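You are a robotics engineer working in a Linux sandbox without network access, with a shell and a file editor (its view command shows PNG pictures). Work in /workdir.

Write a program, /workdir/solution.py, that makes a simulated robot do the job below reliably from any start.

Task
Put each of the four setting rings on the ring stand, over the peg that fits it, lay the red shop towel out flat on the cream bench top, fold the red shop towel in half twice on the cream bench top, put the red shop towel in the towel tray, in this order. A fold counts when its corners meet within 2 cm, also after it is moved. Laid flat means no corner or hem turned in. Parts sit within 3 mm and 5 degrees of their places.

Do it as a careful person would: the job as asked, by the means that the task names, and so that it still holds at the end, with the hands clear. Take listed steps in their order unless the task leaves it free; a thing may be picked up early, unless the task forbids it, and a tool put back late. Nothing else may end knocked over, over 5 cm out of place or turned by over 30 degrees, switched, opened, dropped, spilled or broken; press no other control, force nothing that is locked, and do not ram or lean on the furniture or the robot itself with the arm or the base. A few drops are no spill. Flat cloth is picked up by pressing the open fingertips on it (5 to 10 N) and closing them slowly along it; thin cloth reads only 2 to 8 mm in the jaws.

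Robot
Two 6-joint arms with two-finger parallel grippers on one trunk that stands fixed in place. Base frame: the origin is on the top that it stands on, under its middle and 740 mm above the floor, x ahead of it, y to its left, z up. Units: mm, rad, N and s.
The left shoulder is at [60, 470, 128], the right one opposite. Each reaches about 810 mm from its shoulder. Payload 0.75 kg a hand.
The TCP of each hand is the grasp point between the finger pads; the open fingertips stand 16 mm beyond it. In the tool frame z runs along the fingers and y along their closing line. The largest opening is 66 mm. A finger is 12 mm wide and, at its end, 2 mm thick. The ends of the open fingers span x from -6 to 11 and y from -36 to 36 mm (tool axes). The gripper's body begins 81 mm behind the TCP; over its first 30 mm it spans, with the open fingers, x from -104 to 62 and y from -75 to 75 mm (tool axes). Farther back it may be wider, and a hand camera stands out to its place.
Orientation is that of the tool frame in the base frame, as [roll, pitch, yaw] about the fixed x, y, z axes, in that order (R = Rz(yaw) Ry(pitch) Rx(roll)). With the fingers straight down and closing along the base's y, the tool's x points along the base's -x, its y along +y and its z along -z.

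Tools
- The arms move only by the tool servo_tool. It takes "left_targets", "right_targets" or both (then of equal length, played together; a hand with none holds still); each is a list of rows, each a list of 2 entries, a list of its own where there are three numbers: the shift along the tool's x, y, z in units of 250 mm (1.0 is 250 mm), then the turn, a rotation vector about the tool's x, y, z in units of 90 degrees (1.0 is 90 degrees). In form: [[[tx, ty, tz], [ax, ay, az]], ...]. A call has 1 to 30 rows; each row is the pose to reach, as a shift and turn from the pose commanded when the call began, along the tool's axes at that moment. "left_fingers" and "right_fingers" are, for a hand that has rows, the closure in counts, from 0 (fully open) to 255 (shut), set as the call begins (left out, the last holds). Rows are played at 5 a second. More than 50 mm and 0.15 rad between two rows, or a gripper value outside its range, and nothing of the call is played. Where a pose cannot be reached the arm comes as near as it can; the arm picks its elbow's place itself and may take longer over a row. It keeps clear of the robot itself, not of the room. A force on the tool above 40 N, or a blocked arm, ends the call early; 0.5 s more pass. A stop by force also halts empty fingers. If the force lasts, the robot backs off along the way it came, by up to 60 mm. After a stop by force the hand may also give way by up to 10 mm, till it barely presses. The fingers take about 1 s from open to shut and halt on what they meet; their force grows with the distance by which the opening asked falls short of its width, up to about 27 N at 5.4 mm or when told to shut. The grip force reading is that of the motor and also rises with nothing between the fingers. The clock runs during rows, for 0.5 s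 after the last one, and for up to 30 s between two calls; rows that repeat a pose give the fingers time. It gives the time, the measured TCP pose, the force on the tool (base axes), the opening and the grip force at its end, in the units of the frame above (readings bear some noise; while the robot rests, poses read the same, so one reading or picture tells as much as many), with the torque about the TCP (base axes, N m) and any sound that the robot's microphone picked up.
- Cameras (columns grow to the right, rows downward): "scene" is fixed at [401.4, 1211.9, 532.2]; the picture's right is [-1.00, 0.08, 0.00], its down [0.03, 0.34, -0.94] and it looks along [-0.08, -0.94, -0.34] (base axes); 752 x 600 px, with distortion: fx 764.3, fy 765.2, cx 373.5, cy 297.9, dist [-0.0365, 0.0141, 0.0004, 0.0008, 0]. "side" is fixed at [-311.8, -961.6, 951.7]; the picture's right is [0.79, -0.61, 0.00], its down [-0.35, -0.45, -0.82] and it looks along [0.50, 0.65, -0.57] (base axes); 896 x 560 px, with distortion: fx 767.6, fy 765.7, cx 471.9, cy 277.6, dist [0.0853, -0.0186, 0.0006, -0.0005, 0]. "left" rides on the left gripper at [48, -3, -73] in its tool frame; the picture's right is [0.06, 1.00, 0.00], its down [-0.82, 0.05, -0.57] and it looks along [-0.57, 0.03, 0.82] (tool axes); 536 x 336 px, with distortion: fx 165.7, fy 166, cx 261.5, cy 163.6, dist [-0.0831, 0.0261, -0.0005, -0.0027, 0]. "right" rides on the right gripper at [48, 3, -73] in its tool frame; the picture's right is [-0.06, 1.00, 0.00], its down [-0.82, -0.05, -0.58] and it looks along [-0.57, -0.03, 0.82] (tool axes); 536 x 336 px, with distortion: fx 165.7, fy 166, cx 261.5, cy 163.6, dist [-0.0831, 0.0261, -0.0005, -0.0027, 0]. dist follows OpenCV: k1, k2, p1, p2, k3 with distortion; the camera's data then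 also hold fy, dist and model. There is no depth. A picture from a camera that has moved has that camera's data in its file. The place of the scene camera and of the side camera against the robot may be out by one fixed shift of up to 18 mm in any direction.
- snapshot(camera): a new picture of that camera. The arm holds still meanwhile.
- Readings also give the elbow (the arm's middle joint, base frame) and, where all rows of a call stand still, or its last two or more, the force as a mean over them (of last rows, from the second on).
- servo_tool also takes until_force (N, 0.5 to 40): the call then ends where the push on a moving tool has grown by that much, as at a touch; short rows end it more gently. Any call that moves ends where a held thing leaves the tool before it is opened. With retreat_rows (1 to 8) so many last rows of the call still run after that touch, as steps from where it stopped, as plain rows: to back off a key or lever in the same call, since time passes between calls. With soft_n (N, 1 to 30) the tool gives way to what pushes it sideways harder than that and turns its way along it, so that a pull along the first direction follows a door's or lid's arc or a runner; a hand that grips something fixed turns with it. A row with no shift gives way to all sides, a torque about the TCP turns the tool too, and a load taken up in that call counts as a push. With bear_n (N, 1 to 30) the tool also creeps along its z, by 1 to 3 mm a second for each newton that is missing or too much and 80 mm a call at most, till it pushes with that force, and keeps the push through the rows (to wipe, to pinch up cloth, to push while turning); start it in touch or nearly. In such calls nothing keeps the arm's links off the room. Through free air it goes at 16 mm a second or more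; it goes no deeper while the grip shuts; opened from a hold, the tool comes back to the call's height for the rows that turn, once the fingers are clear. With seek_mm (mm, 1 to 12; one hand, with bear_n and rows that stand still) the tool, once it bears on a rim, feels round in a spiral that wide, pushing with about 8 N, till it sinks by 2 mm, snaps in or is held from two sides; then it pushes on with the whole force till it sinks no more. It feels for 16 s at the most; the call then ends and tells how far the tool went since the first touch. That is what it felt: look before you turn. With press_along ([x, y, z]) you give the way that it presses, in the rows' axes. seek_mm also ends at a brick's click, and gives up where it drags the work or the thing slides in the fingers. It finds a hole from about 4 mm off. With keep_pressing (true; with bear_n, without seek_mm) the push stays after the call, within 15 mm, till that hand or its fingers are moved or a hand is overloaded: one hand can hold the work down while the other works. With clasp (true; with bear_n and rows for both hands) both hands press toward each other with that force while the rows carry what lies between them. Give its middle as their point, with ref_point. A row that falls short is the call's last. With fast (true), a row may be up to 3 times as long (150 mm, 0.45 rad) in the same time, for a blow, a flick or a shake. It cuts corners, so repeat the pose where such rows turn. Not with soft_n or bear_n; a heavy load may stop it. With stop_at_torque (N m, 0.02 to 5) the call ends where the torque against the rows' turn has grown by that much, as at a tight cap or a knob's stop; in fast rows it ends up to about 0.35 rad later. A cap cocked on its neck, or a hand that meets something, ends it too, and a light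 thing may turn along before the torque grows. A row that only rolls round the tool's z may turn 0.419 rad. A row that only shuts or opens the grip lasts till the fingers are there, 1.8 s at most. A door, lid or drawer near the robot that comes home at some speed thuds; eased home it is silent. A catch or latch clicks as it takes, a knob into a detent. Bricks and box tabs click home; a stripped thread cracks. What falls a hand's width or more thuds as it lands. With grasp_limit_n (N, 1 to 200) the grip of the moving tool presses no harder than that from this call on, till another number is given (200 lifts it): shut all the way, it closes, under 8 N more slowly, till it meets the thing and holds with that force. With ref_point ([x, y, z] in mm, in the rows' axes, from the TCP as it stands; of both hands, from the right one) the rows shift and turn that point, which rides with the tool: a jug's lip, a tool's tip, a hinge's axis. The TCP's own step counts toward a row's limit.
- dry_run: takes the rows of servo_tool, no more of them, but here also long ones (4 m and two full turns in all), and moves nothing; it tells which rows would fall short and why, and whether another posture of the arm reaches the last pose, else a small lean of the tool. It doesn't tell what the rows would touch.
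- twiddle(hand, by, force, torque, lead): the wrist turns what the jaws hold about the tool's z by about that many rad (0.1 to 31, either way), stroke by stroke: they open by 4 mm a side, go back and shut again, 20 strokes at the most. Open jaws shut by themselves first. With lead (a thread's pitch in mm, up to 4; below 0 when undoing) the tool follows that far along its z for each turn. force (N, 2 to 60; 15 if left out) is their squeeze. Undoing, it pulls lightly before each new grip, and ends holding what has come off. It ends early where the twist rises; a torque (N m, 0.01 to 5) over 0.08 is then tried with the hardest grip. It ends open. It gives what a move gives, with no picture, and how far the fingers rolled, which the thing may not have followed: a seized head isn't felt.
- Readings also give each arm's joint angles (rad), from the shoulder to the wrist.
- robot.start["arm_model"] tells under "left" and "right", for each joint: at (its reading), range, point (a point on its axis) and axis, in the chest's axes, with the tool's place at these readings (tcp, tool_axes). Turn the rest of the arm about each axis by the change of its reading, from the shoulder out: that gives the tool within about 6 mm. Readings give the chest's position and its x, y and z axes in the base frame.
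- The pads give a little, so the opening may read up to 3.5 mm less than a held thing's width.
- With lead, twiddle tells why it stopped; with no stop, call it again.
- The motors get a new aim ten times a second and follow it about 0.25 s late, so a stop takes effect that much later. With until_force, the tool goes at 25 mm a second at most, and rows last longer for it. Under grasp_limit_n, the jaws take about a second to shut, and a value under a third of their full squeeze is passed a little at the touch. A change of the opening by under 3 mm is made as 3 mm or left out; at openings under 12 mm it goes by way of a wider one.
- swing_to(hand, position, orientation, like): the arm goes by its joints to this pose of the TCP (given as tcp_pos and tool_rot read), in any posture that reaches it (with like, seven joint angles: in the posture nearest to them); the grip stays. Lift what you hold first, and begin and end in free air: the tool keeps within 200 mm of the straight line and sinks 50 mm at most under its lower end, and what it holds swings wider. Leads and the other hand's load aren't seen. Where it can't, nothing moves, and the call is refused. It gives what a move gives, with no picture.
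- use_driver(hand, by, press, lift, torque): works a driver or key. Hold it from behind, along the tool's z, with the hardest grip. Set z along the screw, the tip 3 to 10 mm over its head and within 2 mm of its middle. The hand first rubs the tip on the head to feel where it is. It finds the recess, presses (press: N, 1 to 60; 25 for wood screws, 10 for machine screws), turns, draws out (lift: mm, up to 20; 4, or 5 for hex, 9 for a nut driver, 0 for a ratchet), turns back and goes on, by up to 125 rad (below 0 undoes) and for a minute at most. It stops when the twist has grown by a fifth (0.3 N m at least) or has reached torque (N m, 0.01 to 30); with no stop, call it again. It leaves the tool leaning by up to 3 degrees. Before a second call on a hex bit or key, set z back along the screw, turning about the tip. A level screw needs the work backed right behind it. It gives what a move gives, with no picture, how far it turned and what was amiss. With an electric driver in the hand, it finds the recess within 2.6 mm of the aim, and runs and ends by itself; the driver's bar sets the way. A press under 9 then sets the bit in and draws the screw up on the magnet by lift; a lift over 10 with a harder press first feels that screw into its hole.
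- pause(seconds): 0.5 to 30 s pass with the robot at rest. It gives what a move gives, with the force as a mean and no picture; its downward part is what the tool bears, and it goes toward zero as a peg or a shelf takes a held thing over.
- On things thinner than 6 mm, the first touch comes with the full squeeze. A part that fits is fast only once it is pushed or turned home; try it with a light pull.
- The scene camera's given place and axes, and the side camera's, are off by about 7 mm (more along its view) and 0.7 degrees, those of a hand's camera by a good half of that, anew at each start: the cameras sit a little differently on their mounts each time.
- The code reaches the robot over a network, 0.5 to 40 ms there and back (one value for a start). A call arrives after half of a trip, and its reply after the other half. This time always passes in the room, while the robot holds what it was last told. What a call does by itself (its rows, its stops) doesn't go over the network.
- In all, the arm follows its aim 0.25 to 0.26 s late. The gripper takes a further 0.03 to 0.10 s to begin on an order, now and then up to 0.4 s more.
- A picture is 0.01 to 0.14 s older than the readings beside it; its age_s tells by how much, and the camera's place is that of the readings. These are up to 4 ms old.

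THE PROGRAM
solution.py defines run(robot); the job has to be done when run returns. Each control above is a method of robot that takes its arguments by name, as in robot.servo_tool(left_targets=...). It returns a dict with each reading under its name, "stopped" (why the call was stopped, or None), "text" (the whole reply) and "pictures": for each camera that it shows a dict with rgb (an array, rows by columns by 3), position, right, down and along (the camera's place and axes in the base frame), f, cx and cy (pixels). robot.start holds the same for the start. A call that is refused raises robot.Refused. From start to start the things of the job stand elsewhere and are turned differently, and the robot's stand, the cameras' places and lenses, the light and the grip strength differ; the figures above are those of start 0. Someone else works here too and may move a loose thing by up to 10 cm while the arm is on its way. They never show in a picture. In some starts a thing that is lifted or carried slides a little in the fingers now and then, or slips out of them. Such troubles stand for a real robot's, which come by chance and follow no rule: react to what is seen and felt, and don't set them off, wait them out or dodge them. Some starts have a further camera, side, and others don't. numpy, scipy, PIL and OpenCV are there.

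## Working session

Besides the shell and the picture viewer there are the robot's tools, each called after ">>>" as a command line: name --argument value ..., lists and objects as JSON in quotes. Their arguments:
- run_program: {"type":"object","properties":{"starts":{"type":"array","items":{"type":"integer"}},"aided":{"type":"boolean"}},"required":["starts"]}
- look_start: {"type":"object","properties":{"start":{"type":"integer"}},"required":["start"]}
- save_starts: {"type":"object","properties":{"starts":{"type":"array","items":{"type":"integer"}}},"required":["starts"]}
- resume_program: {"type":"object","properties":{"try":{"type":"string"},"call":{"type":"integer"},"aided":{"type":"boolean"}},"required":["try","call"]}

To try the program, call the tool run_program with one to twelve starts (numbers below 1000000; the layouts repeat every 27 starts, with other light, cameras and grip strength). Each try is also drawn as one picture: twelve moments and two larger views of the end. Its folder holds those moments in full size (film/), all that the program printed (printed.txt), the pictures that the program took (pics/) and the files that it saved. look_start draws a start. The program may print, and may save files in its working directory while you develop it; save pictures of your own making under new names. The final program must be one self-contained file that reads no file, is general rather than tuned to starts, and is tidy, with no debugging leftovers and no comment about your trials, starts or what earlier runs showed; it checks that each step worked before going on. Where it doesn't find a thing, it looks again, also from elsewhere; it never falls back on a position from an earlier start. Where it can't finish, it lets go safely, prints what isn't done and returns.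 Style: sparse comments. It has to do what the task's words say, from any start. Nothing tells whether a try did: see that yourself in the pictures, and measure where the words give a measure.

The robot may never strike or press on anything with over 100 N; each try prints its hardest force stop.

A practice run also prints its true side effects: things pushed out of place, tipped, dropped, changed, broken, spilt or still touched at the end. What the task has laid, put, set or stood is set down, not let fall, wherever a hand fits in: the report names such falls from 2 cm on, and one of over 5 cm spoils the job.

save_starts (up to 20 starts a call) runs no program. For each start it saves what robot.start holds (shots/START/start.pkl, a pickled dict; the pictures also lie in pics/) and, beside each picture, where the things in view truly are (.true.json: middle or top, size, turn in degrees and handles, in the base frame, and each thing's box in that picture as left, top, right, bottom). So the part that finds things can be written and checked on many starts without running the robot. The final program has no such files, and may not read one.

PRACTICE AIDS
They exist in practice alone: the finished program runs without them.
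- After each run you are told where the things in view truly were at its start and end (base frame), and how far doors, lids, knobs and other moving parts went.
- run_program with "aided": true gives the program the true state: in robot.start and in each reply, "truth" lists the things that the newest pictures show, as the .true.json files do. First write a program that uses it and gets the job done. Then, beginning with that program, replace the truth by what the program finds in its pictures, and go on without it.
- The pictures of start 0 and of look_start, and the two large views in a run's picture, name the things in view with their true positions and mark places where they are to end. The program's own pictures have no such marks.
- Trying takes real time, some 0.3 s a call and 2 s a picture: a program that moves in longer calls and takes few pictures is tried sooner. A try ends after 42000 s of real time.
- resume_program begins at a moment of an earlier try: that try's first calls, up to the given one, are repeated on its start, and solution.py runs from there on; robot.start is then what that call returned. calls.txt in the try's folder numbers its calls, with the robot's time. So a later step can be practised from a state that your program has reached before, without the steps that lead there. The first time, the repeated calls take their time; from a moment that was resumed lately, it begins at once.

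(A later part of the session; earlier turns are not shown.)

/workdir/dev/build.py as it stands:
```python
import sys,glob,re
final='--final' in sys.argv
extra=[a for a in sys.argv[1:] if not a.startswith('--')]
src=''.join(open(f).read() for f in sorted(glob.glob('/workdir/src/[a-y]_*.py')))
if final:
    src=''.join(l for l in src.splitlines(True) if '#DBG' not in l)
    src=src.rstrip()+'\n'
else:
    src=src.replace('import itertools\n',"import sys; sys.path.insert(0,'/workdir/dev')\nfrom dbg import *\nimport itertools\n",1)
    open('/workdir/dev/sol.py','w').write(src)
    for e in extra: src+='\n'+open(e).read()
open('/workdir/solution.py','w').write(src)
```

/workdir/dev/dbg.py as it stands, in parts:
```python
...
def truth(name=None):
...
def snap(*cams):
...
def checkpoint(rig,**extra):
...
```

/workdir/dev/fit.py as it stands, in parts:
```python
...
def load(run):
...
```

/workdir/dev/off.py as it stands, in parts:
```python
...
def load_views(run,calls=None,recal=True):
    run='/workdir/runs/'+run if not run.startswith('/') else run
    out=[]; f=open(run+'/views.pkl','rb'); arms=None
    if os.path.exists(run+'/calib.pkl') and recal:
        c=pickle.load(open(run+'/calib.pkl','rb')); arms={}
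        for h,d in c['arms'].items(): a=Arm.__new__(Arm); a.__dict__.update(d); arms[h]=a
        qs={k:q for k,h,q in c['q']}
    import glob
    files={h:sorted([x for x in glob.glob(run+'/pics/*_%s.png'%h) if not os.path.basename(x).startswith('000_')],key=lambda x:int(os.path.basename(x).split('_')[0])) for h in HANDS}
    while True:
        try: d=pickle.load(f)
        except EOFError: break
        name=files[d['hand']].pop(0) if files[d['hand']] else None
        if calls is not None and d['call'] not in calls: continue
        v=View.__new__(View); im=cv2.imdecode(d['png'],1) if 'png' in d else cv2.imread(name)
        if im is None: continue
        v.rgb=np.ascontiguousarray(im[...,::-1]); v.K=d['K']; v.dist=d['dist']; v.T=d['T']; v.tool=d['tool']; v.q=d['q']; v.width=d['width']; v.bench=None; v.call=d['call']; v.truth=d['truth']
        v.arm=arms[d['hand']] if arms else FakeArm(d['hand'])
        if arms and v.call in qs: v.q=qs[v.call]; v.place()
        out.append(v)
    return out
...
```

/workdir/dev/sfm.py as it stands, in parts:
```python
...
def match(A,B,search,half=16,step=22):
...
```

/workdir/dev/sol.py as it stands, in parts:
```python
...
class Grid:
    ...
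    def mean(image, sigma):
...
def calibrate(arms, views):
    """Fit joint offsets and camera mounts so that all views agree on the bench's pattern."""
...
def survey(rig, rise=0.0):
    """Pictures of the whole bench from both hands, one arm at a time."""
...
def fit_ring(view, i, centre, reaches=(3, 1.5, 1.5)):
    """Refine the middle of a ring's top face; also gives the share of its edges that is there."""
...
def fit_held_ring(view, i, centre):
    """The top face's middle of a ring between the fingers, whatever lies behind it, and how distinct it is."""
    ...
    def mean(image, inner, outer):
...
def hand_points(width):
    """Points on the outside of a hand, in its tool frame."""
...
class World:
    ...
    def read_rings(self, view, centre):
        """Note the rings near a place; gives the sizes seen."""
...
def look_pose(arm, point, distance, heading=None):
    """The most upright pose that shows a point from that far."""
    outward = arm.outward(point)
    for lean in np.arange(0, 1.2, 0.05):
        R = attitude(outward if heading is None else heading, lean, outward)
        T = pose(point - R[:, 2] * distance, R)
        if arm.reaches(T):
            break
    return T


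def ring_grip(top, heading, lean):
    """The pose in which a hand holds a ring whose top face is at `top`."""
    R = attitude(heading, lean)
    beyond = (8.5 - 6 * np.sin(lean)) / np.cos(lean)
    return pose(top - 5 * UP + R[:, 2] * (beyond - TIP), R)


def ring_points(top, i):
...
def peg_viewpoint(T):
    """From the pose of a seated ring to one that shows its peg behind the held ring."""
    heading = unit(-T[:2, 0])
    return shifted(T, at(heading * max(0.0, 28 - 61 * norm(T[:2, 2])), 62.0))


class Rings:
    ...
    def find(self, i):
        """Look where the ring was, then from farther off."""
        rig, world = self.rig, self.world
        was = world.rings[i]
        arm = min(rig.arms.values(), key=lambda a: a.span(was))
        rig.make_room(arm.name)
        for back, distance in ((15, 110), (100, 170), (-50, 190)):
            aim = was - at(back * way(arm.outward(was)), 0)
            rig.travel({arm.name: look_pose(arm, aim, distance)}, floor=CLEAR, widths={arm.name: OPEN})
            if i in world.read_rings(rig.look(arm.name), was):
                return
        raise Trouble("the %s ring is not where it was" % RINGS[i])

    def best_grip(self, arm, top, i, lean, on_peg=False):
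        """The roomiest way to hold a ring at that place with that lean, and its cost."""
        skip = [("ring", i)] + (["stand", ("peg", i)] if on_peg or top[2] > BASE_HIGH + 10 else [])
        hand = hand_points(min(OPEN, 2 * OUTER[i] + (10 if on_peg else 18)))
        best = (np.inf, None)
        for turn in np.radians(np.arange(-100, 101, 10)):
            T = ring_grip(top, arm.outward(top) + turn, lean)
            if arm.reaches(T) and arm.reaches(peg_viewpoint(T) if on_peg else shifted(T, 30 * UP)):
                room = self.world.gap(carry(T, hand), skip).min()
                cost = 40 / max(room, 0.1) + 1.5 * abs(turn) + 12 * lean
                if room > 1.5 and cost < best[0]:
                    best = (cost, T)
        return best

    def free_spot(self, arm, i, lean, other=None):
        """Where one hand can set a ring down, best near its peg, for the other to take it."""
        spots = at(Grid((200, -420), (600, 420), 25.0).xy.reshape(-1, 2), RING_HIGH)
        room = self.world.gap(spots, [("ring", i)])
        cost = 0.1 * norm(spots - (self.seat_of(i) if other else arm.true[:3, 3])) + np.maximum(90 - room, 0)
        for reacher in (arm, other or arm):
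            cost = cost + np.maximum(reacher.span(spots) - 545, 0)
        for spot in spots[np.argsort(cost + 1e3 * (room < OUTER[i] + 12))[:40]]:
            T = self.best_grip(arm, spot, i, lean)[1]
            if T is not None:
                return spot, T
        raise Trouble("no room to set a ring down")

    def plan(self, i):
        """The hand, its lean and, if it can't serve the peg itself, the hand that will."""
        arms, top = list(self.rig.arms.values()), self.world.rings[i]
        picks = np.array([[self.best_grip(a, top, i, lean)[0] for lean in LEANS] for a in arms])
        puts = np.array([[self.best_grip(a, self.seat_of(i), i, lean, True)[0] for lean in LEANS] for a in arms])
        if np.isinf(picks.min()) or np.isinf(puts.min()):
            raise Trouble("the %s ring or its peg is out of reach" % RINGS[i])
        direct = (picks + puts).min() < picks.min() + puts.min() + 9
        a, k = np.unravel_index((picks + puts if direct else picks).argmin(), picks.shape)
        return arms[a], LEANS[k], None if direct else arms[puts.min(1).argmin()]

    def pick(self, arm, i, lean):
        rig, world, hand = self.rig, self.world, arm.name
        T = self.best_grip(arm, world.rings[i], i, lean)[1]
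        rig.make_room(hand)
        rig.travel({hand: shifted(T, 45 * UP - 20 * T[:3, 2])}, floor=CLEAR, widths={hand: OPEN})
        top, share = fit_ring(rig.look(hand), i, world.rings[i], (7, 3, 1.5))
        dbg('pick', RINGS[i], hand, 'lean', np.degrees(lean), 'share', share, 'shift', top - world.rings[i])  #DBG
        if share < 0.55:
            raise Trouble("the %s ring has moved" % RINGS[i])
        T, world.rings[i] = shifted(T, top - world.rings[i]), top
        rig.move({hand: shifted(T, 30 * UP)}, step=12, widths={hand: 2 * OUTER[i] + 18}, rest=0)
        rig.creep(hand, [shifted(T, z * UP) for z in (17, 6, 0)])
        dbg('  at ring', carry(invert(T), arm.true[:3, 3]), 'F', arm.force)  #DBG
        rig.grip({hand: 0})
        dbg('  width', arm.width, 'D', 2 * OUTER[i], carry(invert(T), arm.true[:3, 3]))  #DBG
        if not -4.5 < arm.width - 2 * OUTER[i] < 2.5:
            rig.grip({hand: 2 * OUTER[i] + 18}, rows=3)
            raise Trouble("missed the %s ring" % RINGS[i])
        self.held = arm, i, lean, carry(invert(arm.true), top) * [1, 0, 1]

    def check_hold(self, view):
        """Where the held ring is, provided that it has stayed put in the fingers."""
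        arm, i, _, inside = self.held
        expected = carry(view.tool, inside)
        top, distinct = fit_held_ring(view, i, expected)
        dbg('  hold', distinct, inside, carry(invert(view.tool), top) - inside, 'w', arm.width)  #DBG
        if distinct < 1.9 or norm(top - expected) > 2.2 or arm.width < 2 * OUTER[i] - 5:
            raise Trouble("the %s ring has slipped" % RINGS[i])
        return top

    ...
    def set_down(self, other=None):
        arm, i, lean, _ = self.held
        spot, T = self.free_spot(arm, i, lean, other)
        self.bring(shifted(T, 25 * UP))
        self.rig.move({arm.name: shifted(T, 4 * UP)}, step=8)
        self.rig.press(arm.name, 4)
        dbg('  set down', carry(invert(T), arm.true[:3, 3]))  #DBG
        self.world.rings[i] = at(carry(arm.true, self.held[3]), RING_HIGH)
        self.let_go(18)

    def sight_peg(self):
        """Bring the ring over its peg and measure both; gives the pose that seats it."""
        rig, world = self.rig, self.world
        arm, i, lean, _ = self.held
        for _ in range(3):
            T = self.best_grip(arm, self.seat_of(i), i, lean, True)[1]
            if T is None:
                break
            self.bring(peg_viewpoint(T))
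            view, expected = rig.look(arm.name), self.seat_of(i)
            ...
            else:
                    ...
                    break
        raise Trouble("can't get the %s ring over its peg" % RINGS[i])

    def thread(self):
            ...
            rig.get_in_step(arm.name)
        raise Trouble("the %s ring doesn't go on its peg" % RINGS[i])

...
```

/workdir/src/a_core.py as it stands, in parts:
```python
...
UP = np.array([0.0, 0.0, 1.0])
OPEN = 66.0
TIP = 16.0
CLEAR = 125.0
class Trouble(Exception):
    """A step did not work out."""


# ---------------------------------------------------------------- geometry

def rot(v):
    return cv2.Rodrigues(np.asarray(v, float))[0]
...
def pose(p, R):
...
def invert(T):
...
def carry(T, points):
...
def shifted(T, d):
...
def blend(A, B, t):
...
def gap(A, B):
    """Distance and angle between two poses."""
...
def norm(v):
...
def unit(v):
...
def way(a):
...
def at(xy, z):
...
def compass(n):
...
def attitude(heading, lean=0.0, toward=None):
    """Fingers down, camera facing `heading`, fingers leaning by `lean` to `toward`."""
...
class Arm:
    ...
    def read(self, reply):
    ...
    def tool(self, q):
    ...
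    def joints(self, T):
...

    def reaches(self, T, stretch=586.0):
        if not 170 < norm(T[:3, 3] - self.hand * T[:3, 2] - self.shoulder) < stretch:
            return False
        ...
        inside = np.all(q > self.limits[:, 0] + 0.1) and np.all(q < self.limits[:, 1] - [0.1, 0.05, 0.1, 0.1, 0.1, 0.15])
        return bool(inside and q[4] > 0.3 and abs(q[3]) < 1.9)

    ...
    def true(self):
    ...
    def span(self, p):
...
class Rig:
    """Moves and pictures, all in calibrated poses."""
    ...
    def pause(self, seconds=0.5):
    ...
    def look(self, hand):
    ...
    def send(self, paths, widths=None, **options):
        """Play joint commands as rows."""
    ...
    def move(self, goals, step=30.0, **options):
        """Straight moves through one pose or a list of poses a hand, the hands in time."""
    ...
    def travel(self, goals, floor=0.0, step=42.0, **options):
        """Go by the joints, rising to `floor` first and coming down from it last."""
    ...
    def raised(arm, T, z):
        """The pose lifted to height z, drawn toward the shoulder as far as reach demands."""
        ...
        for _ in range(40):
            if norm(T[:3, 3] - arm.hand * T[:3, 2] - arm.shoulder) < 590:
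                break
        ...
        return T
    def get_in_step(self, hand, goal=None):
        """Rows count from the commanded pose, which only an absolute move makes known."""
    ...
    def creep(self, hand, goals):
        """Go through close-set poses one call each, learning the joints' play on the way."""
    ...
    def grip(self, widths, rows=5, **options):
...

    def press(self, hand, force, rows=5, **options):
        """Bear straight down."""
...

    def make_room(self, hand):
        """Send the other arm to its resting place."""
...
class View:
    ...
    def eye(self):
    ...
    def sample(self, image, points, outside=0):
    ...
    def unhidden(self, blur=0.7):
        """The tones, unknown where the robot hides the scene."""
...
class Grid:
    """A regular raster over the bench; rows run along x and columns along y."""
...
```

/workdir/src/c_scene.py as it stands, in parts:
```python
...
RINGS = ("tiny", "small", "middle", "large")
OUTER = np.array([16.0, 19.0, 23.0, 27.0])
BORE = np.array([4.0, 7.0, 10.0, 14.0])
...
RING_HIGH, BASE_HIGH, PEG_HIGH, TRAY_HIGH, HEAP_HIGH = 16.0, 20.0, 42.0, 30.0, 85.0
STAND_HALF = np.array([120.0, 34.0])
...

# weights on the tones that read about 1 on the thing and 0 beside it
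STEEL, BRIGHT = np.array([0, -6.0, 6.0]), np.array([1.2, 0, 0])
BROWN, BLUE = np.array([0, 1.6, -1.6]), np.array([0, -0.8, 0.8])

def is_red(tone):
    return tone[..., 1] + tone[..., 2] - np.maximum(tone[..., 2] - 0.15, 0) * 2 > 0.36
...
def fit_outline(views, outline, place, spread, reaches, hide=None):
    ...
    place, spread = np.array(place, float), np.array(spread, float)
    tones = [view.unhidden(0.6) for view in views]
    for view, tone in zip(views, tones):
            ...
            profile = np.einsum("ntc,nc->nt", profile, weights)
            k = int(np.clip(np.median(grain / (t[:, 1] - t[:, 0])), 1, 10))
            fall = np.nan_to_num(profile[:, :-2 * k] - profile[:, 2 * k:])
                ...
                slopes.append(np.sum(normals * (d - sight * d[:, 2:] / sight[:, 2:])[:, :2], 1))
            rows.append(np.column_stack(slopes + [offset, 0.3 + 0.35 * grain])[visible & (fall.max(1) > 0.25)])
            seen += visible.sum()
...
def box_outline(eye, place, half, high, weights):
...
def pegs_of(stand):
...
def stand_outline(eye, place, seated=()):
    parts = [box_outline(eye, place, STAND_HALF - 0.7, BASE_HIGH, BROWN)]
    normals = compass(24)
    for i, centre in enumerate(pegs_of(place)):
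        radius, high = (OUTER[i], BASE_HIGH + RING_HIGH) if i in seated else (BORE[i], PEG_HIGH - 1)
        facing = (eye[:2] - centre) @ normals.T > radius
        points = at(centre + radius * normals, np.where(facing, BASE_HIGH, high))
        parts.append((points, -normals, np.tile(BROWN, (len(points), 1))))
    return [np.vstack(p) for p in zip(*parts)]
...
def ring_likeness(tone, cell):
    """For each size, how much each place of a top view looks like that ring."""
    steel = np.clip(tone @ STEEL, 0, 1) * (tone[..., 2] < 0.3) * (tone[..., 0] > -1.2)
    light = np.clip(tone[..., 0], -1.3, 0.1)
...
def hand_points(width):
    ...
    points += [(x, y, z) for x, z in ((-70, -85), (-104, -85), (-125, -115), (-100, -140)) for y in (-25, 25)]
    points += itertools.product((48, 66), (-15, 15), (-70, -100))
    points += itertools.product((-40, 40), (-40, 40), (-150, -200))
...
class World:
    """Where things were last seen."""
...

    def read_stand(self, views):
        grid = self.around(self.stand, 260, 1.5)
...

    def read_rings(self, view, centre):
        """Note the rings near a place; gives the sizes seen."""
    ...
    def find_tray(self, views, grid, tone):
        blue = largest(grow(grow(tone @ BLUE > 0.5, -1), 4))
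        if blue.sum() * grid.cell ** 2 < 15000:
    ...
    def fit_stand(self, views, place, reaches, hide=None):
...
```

View /tmp/m.png

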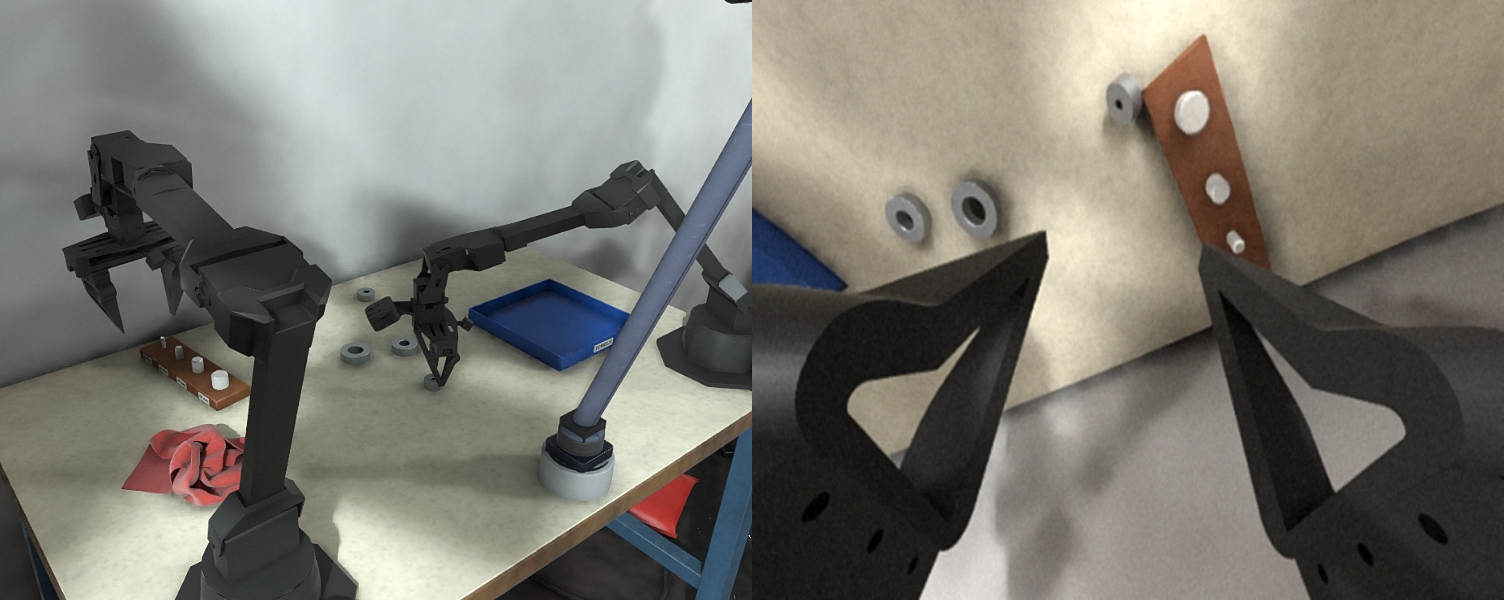

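```bash
cd /workdir; python3 - <<'E'
s=open('src/a_core.py').read()
s=s.replace('''    def reaches(self, T, stretch=586.0):
        if not 170 < norm(T[:3, 3] - self.hand * T[:3, 2] - self.shoulder) < stretch:''','''    def stretch(self, T):
        return norm(T[:3, 3] - self.hand * T[:3, 2] - self.shoulder)

    def reaches(self, T, stretch=586.0):
        if not 170 < self.stretch(T) < stretch:''')
s=s.replace("return bool(inside and q[4] > 0.3 and abs(q[3]) < 1.9)","return bool(inside and q[4] > 0.15 and abs(q[3]) < 1.9)")
s=s.replace("if norm(T[:3, 3] - arm.hand * T[:3, 2] - arm.shoulder) < 590:","if arm.stretch(T) < 598:")
a=s.index('    def press('); b=s.index('    def make_room')
s=s[:a]+'''    def press(self, hand, force, wiggle=0.0):
        """Bear straight down, circling a little if asked."""
        arm = self.arms[hand]
        T, t = arm.tool(arm.command), np.linspace(0, 1, 19 if wiggle else 4)
        circle = at(way(5 * np.pi * t) * wiggle * np.minimum(1, 3 * np.minimum(t, 1 - t))[:, None], 0)
        self.send({hand: [arm.joints(shifted(T, d)) for d in circle]}, bear_n=force, press_along=(-T[2, :3]).tolist())

'''+s[b:]
open('src/a_core.py','w').write(s)

s=open('src/c_scene.py').read()
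a=s.index('# weights on the tones'); b=s.index('def is_red')
s=s[:a]+'''BRIGHT, STEEL, BROWN, BLUE = np.eye(4)


def traits(tone):
    """How bright, steely, brown and blue each place is; each steps by about 1 at a thing's edge."""
    light, red, blue = np.moveaxis(tone, -1, 0)
    steel = np.clip(6 * (blue - red), -0.3, 1.2) * np.clip((0.45 - blue) / 0.15, 0, 1)
    return np.stack([1.2 * light, steel, 1.6 * (red - blue), 0.8 * (blue - red)], -1)


'''+s[b:]
s=s.replace("tones = [view.unhidden(0.6) for view in views]","tones = [traits(view.unhidden(0.6)) for view in views]")
s=s.replace("k = int(np.clip(np.median(grain / (t[:, 1] - t[:, 0])), 1, 10))","k = int(np.clip(1.3 * np.median(grain / (t[:, 1] - t[:, 0])), 1, 10))")
s=s.replace("(fall.max(1) > 0.25)","(fall.max(1) > 0.18)")
s=s.replace("steel = np.clip(tone @ STEEL, 0, 1) * (tone[..., 2] < 0.3) * (tone[..., 0] > -1.2)","steel = np.clip(traits(tone) @ STEEL, 0, 1) * (tone[..., 0] > -1.2)")
s=s.replace("tone @ BLUE > 0.5","traits(tone) @ BLUE > 0.5")
s=s.replace('''        radius, high = (OUTER[i], BASE_HIGH + RING_HIGH) if i in seated else (BORE[i], PEG_HIGH - 1)
''','''        radius, high = (OUTER[i], BASE_HIGH + RING_HIGH) if i in seated else (BORE[i], PEG_HIGH - 2)
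        weights = BROWN if i in seated else (BROWN - BRIGHT) / 2
''')
s=s.replace("parts.append((points, -normals, np.tile(BROWN, (len(points), 1))))","parts.append((points, -normals, np.tile(weights, (len(points), 1))))")
s=s.replace("box_outline(eye, place, STAND_HALF - 0.7, BASE_HIGH, BROWN)","box_outline(eye, place, STAND_HALF - 0.7, BASE_HIGH, BROWN - BRIGHT / 4)")
a=s.index('    def read_stand'); b=s.index('    def read_rings')
s=s[:a]+s[b:]
s=s.replace("points += itertools.product((48, 66), (-15, 15), (-70, -100))","points += [(x, y, z) for x, z in ((52, -70), (62, -81), (64, -110)) for y in (-15, 15)]")
open('src/c_scene.py','w').write(s)
E
cd dev; python3 build.py; cat > t11.py <<'E'
from off import *
import re
for run in ('020_start0','020_start9','020_start3','020_start14','020_start21','020_start7'):
    L=open('/workdir/runs/'+run+'/log.txt').read().splitlines(); V={v.call:v for v in load_views(run)}
    W=World.__new__(World); W.__dict__.update(pickle.load(open('/workdir/runs/'+run+'/ck_66.pkl','rb'))['extra']['world']); n=0; last=None
    for l in L:
        m=re.search(r'pick (\w+) ',l)
        if m: i=RINGS.index(m.group(1))
        m=re.match(r'\[(\d+) .*hold \S+ \[(.*?)\]',l)
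        if m:
            n=n+1 if i==last else 0; last=i
            if n>2: continue
            v=V[int(m.group(1))]; inside=np.array(m.group(2).split(),float); W.seated=set(range(i))
            p,a,s=W.fit_stand([v],W.stand,(9,4,2,1.5),ring_points(carry(v.tool,inside),i))
            print(run,v.call,RINGS[i],pegs_of(p)[i]-pegs_of(W.stand)[i],a,'%.2f'%s)
E
python3 t11.py; python3 t8.py | cut -c1-210 | head -12
```

```text
020_start0 77 tiny [0.12 0.18] 55 0.98
020_start0 81 tiny [-0.15  0.18] 48 0.98
020_start0 85 tiny [0.1  0.35] 56 0.98
020_start0 173 small [-1.32  0.81] 67 0.99
020_start0 181 small [-1.26  0.73] 67 0.99
020_start0 202 small [-1.19  1.06] 66 0.99
020_start0 251 middle [-1.11  0.73] 50 0.76
020_start0 259 middle [-1.63  1.35] 49 0.78
020_start0 267 middle [-1.32  1.09] 51 0.77
020_start0 369 large [-2.46  1.89] 77 0.75
020_start0 379 large [-4.62  3.82] 78 0.76
020_start0 389 large [-4.88  4.51] 78 0.76
020_start9 110 tiny [3.04 0.73] 33 0.56
020_start9 133 tiny [3.13 0.58] 33 0.58
020_start9 156 tiny [2.68 0.39] 32 0.53
020_start3 92 tiny [0.56 0.73] 67 0.99
020_start3 100 tiny [0.61 0.86] 68 0.99
020_start3 110 tiny [-1.04  1.96] 68 0.97
020_start3 214 small [-7.29  5.15] 78 0.91
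020_start3 255 middle [-5.67  1.93] 80 0.87
020_start3 277 large [-4.72  0.73] 34 0.89
020_start3 300 large [-4.77  0.57] 33 0.94
020_start3 323 large [-4.68  0.84] 35 0.97
020_start14 95 tiny [0.45 0.53] 53 0.87
020_start14 99 tiny [0.32 0.14] 56 0.93
020_start14 103 tiny [0.65 0.38] 53 0.90
020_start21 84 tiny [-0.09  0.16] 71 0.90
020_start21 94 tiny [-4.01  2.16] 74 0.89
020_start21 115 tiny [-3.26  2.03] 71 0.89
020_start21 164 small [-2.74  2.09] 86 0.89
020_start21 205 middle [-2.05  2.48] 58 0.98
020_start21 246 large [-1.97  2.73] 63 0.94
020_start7 78 tiny [-0.7  0. ] 55 0.98
020_start7 82 tiny [-0.5  -0.27] 61 0.97
020_start7 86 tiny [-0.46 -0.36] 59 0.98
0 [] 3.7s bench -13.0 [10. -7.] rings [0.7  1.56 1.08 0.86] tray [-0.48 -1.23] stand [ 1.69 -0.07] -0.0 55
    [0.99 0.26 0.   0.   0.45 0.93 0.27 0.   0.25 0.47 0.97 0.34 0.   0.   0.37 0.99] [array([136.  ,   0.94]), array([124.  ,   0.98]), array([113.  ,   0.88])] [0.18 0.01 0.01]
1 [] 3.6s bench -7.0 [10.  9.] rings [3.53 4.11 2.27 5.28] tray [ 2.08 -0.03] stand [6.42 0.75] -0.5 52
    [0.96 0.29 0.45 0.   0.41 0.99 0.42 0.25 0.   0.44 0.92 0.26 0.   0.   0.42 0.99] [array([145.  ,   0.93]), array([139.  ,   0.88]), array([131.  ,   0.94])] [0.2  0.01 0.01]
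2 [] 3.5s bench -7.0 [8. 9.] rings [3.   2.11 0.54 1.5 ] tray [ 3.9  -1.46] stand [ 1.9  -0.13] -0.4 62
    [0.93 0.36 0.26 0.   0.63 0.95 0.44 0.   0.32 0.48 0.96 0.3  0.27 0.36 0.4  0.99] [array([126.  ,   0.95]), array([140.  ,   0.97]), array([129.  ,   0.93])] [0.25 0.01 0.01]
3 [] 3.5s bench -7.0 [6. 5.] rings [1.5  1.8  3.   1.58] tray [-0.67 -1.18] stand [-0.55 -0.95] -0.5 58
    [0.99 0.33 0.   0.   0.48 0.96 0.41 0.   0.55 0.55 0.92 0.4  0.   0.   0.44 0.96] [array([150.  ,   0.99]), array([128.  ,   0.98]), array([152.  ,   0.96])] [0.16 0.01 0.02]
4 [] 3.5s bench 3.0 [8. 9.] rings [2.98 1.2  2.64 1.74] tray [ 2.06 -0.62] stand [ 4.23 -1.55] -0.3 61
    [0.95 0.27 0.47 0.25 0.49 0.97 0.38 0.   0.47 0.47 0.96 0.3  0.29 0.   0.48 0.99] [array([126.  ,   0.98]), array([132.  ,   0.95]), array([140.  ,   0.92])] [0.17 0.   0.01]
5 [] 3.5s bench -1.0 [4. 5.] rings [3.07 5.51 4.85 4.4 ] tray [-2.53 -0.47] stand [-2.51  1.13] -0.1 70
    [0.99 0.25 0.   0.   0.56 0.97 0.34 0.27 0.36 0.45 0.97 0.33 0.   0.   0.44 0.93] [array([141.  ,   0.98]), array([129.  ,   0.96]), array([144.  ,   0.99])] [0.27 0.01 0.01]
```

```bash
cd /workdir; cat > src/d_rings.py <<'E'
# ---------------------------------------------------------------- rings

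LEANS = np.radians(np.arange(0, 56, 5))


def look_pose(arm, point, distance, heading=None):
    """The most upright pose that shows a point from that far."""
    outward = arm.outward(point)
    for lean in np.arange(0, 1.2, 0.05):
        R = attitude(outward if heading is None else heading, lean, outward)
        T = pose(point - R[:, 2] * distance, R)
        if arm.reaches(T):
            break
    return T


def look_around(rig, world):
    """Find everything anew."""
    missing = world.read(survey(rig))
    if missing:
        missing = world.read(survey(rig, rise=45))
    dbg('look_around', missing)  #DBG
    return missing


def ring_grip(top, heading, lean):
    """The pose in which a hand holds a ring whose top face is at `top`."""
    R = attitude(heading, lean)
    beyond = (8.5 - 6 * np.sin(lean)) / np.cos(lean)
    return pose(top - 5 * UP + R[:, 2] * (beyond - TIP), R)


def ring_points(top, i):
    rim = at(OUTER[i] * compass(12), 0) + top
    return np.vstack([rim, rim - RING_HIGH * UP])


def peg_viewpoint(T, i):
    """From the pose of a seated ring to one that shows its peg behind the held ring."""
    return shifted(T, at(unit(-T[:2, 0]) * (OUTER[i] + 12 - 70 * norm(T[:2, 2])), 62.0))


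class Rings:
    def __init__(self, rig, world):
        self.rig, self.world = rig, world
        self.held = None

    def seat_of(self, i):
        return at(pegs_of(self.world.stand)[i], BASE_HIGH + RING_HIGH)

    def find(self, i):
        """Look where the ring was, then from farther off."""
        rig, world = self.rig, self.world
        if i in world.rings:
            was = world.rings[i]
            arm = min(rig.arms.values(), key=lambda a: a.span(was))
            rig.make_room(arm.name)
            for back, distance in ((15, 110), (100, 170), (-50, 190)):
                aim = was - at(back * way(arm.outward(was)), 0)
                rig.travel({arm.name: look_pose(arm, aim, distance)}, floor=CLEAR, widths={arm.name: OPEN})
                if i in world.read_rings(rig.look(arm.name), was):
                    return
        raise Lost("can't find the %s ring" % RINGS[i])

    def best_grip(self, arm, top, i, lean, on_peg=False):
        """The roomiest way to hold a ring at that place with that lean, and its cost."""
        skip = [("ring", i)] + (["stand", ("peg", i)] if on_peg else [])
        hand = hand_points(min(OPEN, 2 * OUTER[i] + (10 if on_peg else 18)))
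        best = (np.inf, None)
        for turn in np.radians(np.arange(-120, 121, 10)):
            T = ring_grip(top, arm.outward(top) + turn, lean)
            if arm.reaches(T, 600) and (not on_peg or arm.reaches(peg_viewpoint(T, i), 595)):
                room = self.world.gap(carry(T, hand), skip).min()
                cost = 40 / max(room, 0.1) + 1.5 * abs(turn) + 12 * lean + 0.2 * max(arm.stretch(T) - 578, 0)
                if room > 1.5 and cost < best[0]:
                    best = (cost, T)
        return best

    def free_spot(self, arm, i, lean, other=None):
        """Where one hand can set a ring down, best near its peg, for the other to take it."""
        spots = at(Grid((200, -420), (600, 420), 25.0).xy.reshape(-1, 2), RING_HIGH)
        room = self.world.gap(spots, [("ring", i)])
        cost = 0.1 * norm(spots - (self.seat_of(i) if other else arm.true[:3, 3])) + np.maximum(90 - room, 0)
        cost += np.maximum(arm.span(spots) - 545 - 170 * np.sin(lean), 0)
        cost += np.maximum((other or arm).span(spots) - 545, 0)
        for spot in spots[np.argsort(cost + 1e3 * (room < OUTER[i] + 25))[:60]]:
            T = self.best_grip(arm, spot, i, lean)[1]
            if T is not None:
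                return T
        raise Trouble("no room to set a ring down")

    def plan(self, i):
        """The hand, its lean and, if it can't serve the peg itself, the hand that will."""
        arms, top = list(self.rig.arms.values()), self.world.rings[i]
        picks = np.array([[self.best_grip(a, top, i, lean)[0] for lean in LEANS] for a in arms])
        puts = np.array([[self.best_grip(a, self.seat_of(i), i, lean, True)[0] for lean in LEANS] for a in arms])
        if np.isinf(picks.min()) or np.isinf(puts.min()):
            raise Trouble("the %s ring or its peg is out of reach" % RINGS[i])
        direct = (picks + puts).min() < picks.min() + puts.min() + 12 * LEANS[puts.min(0).argmin()] + 7
        a, k = np.unravel_index((picks + puts if direct else picks).argmin(), picks.shape)
        return arms[a], LEANS[k], None if direct else arms[puts.min(1).argmin()]

    def pick(self, arm, i, lean):
        rig, world, hand = self.rig, self.world, arm.name
        T = self.best_grip(arm, world.rings[i], i, lean)[1]
        rig.make_room(hand)
        rig.travel({hand: shifted(T, 45 * UP - 20 * T[:3, 2])}, floor=CLEAR, widths={hand: OPEN})
        top, share = fit_ring(rig.look(hand), i, world.rings[i], (7, 3, 1.5))
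        dbg('pick', RINGS[i], hand, 'lean', np.degrees(lean), 'share', share, 'shift', top - world.rings[i])  #DBG
        if share < 0.55:
            raise Trouble("the %s ring has moved" % RINGS[i])
        T, world.rings[i] = shifted(T, top - world.rings[i]), top
        rig.move({hand: shifted(T, 30 * UP)}, step=12, widths={hand: 2 * OUTER[i] + 18}, rest=0)
        rig.creep(hand, [shifted(T, z * UP) for z in (17, 6, 0)])
        rig.grip({hand: 0})
        dbg('  width', arm.width, 'D', 2 * OUTER[i], carry(invert(T), arm.true[:3, 3]))  #DBG
        if not -4.5 < arm.width - 2 * OUTER[i] < 2.5:
            rig.grip({hand: 2 * OUTER[i] + 18}, rows=3)
            raise Trouble("missed the %s ring" % RINGS[i])
        self.held = arm, i, lean, carry(invert(arm.true), top) * [1, 0, 1]

    def check_hold(self, view):
        """Where the held ring is, provided that it has stayed put in the fingers."""
        arm, i, _, inside = self.held
        expected = carry(view.tool, inside)
        top, distinct = fit_held_ring(view, i, expected)
        dbg('  hold', distinct, inside, carry(invert(view.tool), top) - inside, 'w', arm.width)  #DBG
        if distinct < 1.8 or norm(top - expected) > 2.2 or arm.width < 2 * OUTER[i] - 5:
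            raise Trouble("the %s ring has slipped" % RINGS[i])
        return top

    def bring(self, goal):
        """Carry the ring level, over bare bench where that can be, and as low as the way allows."""
        arm, i, _, inside = self.held
        here, skip = arm.true, [("ring", i)]
        a, b = here[:2, 3], goal[:2, 3]
        vias = (a + b) / 2 + 40 * Grid((-4, -4), (5, 5), 1.0).xy.reshape(-1, 2)
        t = np.linspace(0, 1, 12)[:, None, None]
        room = self.world.gap(at(np.vstack([a + t * (vias - a), b + t * (vias - b)]), 5.0), skip)
        cost = (norm(vias - a) + norm(vias - b)) * (1 + 5 * np.mean(room < OUTER[i] + 15, 0))
        cost += 0.1 * norm(vias - (a + b) / 2)
        reachable = (arm.span(vias) > 270) & (arm.span(vias) < max(arm.span(a), arm.span(b), 550))
        via = pose(at(vias[np.argmin(cost + 1e4 * ~reachable)], 0), blend(here, goal, 0.5)[:3, :3])
        points = np.vstack([carry(invert(here), ring_points(carry(here, inside), i)), hand_points(2 * OUTER[i])])
        for z in (40.0, 60.0, 85.0, 105.0, 140.0):
            route = [self.rig.raised(arm, T, z) for T in (here, via, goal)]
            swept = [carry(blend(A, B, s), points) for A, B in zip(route, route[1:]) for s in t.ravel()]
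            if self.world.gap(np.vstack(swept), skip).min() > 10:
                break
        self.rig.move({arm.name: route + [goal]}, step=25)

    def let_go(self, clearance):
        arm, i, _, _ = self.held
        self.rig.grip({arm.name: 2 * OUTER[i] + clearance}, rows=3)
        self.held = None
        self.rig.move({arm.name: self.rig.raised(arm, arm.true, arm.true[2, 3] + 30)}, step=8, rest=0)

    def set_down(self, other=None):
        arm, i, lean, inside = self.held
        T = self.free_spot(arm, i, lean, other)
        self.bring(shifted(T, 25 * UP))
        self.rig.move({arm.name: shifted(T, 4 * UP)}, step=8)
        self.rig.press(arm.name, 4)
        dbg('  set down', carry(invert(T), arm.true[:3, 3]))  #DBG
        self.world.rings[i] = at(carry(arm.true, inside), RING_HIGH)
        self.let_go(18)

    def sight_peg(self):
        """Bring the ring over its peg and measure both; gives the pose that seats it."""
        rig, world = self.rig, self.world
        arm, i, lean, _ = self.held
        T = self.best_grip(arm, self.seat_of(i), i, lean, True)[1]
        if T is None:
            raise Trouble("can't get the %s ring over its peg" % RINGS[i])
        self.bring(peg_viewpoint(T, i))
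        view = rig.look(arm.name)
        top = self.check_hold(view)
        place, agree, share = world.fit_stand([view], world.stand, (9, 4, 2, 1.5), ring_points(top, i))
        dbg('  stand', place - world.stand, agree, share)  #DBG
        if share < 0.5 or agree < 25:
            raise Lost("the ring stand has moved")
        world.stand = place
        return pose(self.seat_of(i) - T[:3, :3] @ carry(invert(view.tool), top), T[:3, :3])

    def thread(self):
        rig, (arm, i, _, _) = self.rig, self.held
        rim = PEG_HIGH - BASE_HIGH
        for nudge in ((0, 0), (0, 0), (2, 0), (-2, 0)):
            T = self.sight_peg()
            T = shifted(T, at(T[:2, :2] @ nudge, 0))
            rig.move({arm.name: shifted(T, (rim + 32) * UP)}, step=12, rest=0)
            rig.creep(arm.name, [shifted(T, (rim + z) * UP) for z in (19, 10, 4, -3)])
            for wiggle in (1.5, 2.5, 3.5):
                rig.press(arm.name, 6, wiggle)
                dbg('  pressed', wiggle, arm.true[:3, 3] - T[:3, 3], arm.force)  #DBG
                if arm.true[2, 3] - T[2, 3] < 5:
                    self.world.rings.pop(i)
                    self.world.seated.add(i)
                    return self.let_go(10)
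            rig.move({arm.name: shifted(arm.true, 30 * UP)}, step=8)
            rig.get_in_step(arm.name)
        raise Trouble("the %s ring doesn't go on its peg" % RINGS[i])

    def free_hand(self):
        """After trouble: set down what is still held, or note where it fell."""
        if self.held and self.held[0].width > 2 * OUTER[self.held[1]] - 5:
            try:
                self.set_down()
            except Trouble:
                self.rig.pause()
        if self.held:
            arm, i, _, _ = self.held
            self.rig.pause(1.0)
            if arm.width > 2 * OUTER[i] - 5:
                self.rig.press(arm.name, 4)
            self.world.rings[i] = at(arm.true[:3, 3], RING_HIGH)
            self.let_go(18)

    def check_stand(self):
        """Forget the rings that aren't seen on their pegs."""
        rig, world = self.rig, self.world
        arm = min(rig.arms.values(), key=lambda a: a.span(world.stand))
        rig.make_room(arm.name)
        for distance in (120, 190):
            aim = at(world.stand[:2] - 25 * way(arm.outward(world.stand)), BASE_HIGH)
            rig.travel({arm.name: look_pose(arm, aim, distance)}, floor=CLEAR, widths={arm.name: OPEN})
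            view = rig.look(arm.name)
            place, _, share = world.fit_stand([view], world.stand, (12, 5, 2.5, 2))
            if share > 0.5:
                world.stand = place
                brown = traits(view.unhidden()) @ BROWN
                faces = [view.sample(brown, self.seat_of(i) + at((OUTER[i] - 3) * compass(24), 0)) for i in range(4)]
                dbg('check stand', share, [np.mean(face > 0.5) for face in faces])  #DBG
                world.seated -= {i for i, face in enumerate(faces) if np.mean(face > 0.5) > 0.25}
                return
        raise Lost("the ring stand has moved")

    def seat_all(self):
        world, order, stale = self.world, [0, 1, 2, 3], False
        for _ in range(24):
            loose = [i for i in order if i not in world.seated]
            try:
                if stale:
                    stale = False
                    look_around(self.rig, world)
                if not loose:
                    self.check_stand()
                    if len(world.seated) == 4:
                        return
                    continue
                self.find(loose[0])
                arm, lean, other = self.plan(loose[0])
                self.pick(arm, loose[0], lean)
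                if other is None:
                    self.thread()
                else:
                    self.set_down(other)
            except Trouble as trouble:
                dbg('TROUBLE', trouble)  #DBG
                print('trouble', trouble)  #DBG
                self.free_hand()
                stale = isinstance(trouble, Lost)
                order = [i for i in order if i not in loose[:1]] + loose[:1]


E
python3 - <<'E'
s=open('/workdir/src/a_core.py').read()
s=s.replace('''    """A step did not work out."""
''','''    """A step did not work out."""


class Lost(Trouble):
    """A thing is not where it was."""
''')
open('/workdir/src/a_core.py','w').write(s)
E
cat > dev/x_r1.py <<'E'
def rt(i=None):
    S=truth('ring stand'); P=pegs_of(np.r_[S['centre'][:2],np.radians(S['yaw'])])
    for k in range(4):
        if i in (None,k):
            t=truth(RINGS[k]+' setting ring'); dbg('  truth',RINGS[k],np.array(t['centre'])-at(P[k],28),'tilt',t['tilt'],'stand',S['centre'],S['yaw'])
def run(robot):
    robot=Spy(robot); rig=Rig(robot)
    views=survey(rig); dbg('cal',calibrate(rig.arms,views))
    world=World(rig.arms); dbg(world.read(views))
    checkpoint(rig,world=world.__dict__)
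    R=Rings(rig,world); R.seat_all()
    rig.travel({h:a.rest for h,a in rig.arms.items()},floor=CLEAR); snap('scene'); rt()
    checkpoint(rig,world=world.__dict__); print(world.seated)
E
python3 dev/build.py dev/x_r1.py; python3 -c "import solution"
```

```text
(no output)
```

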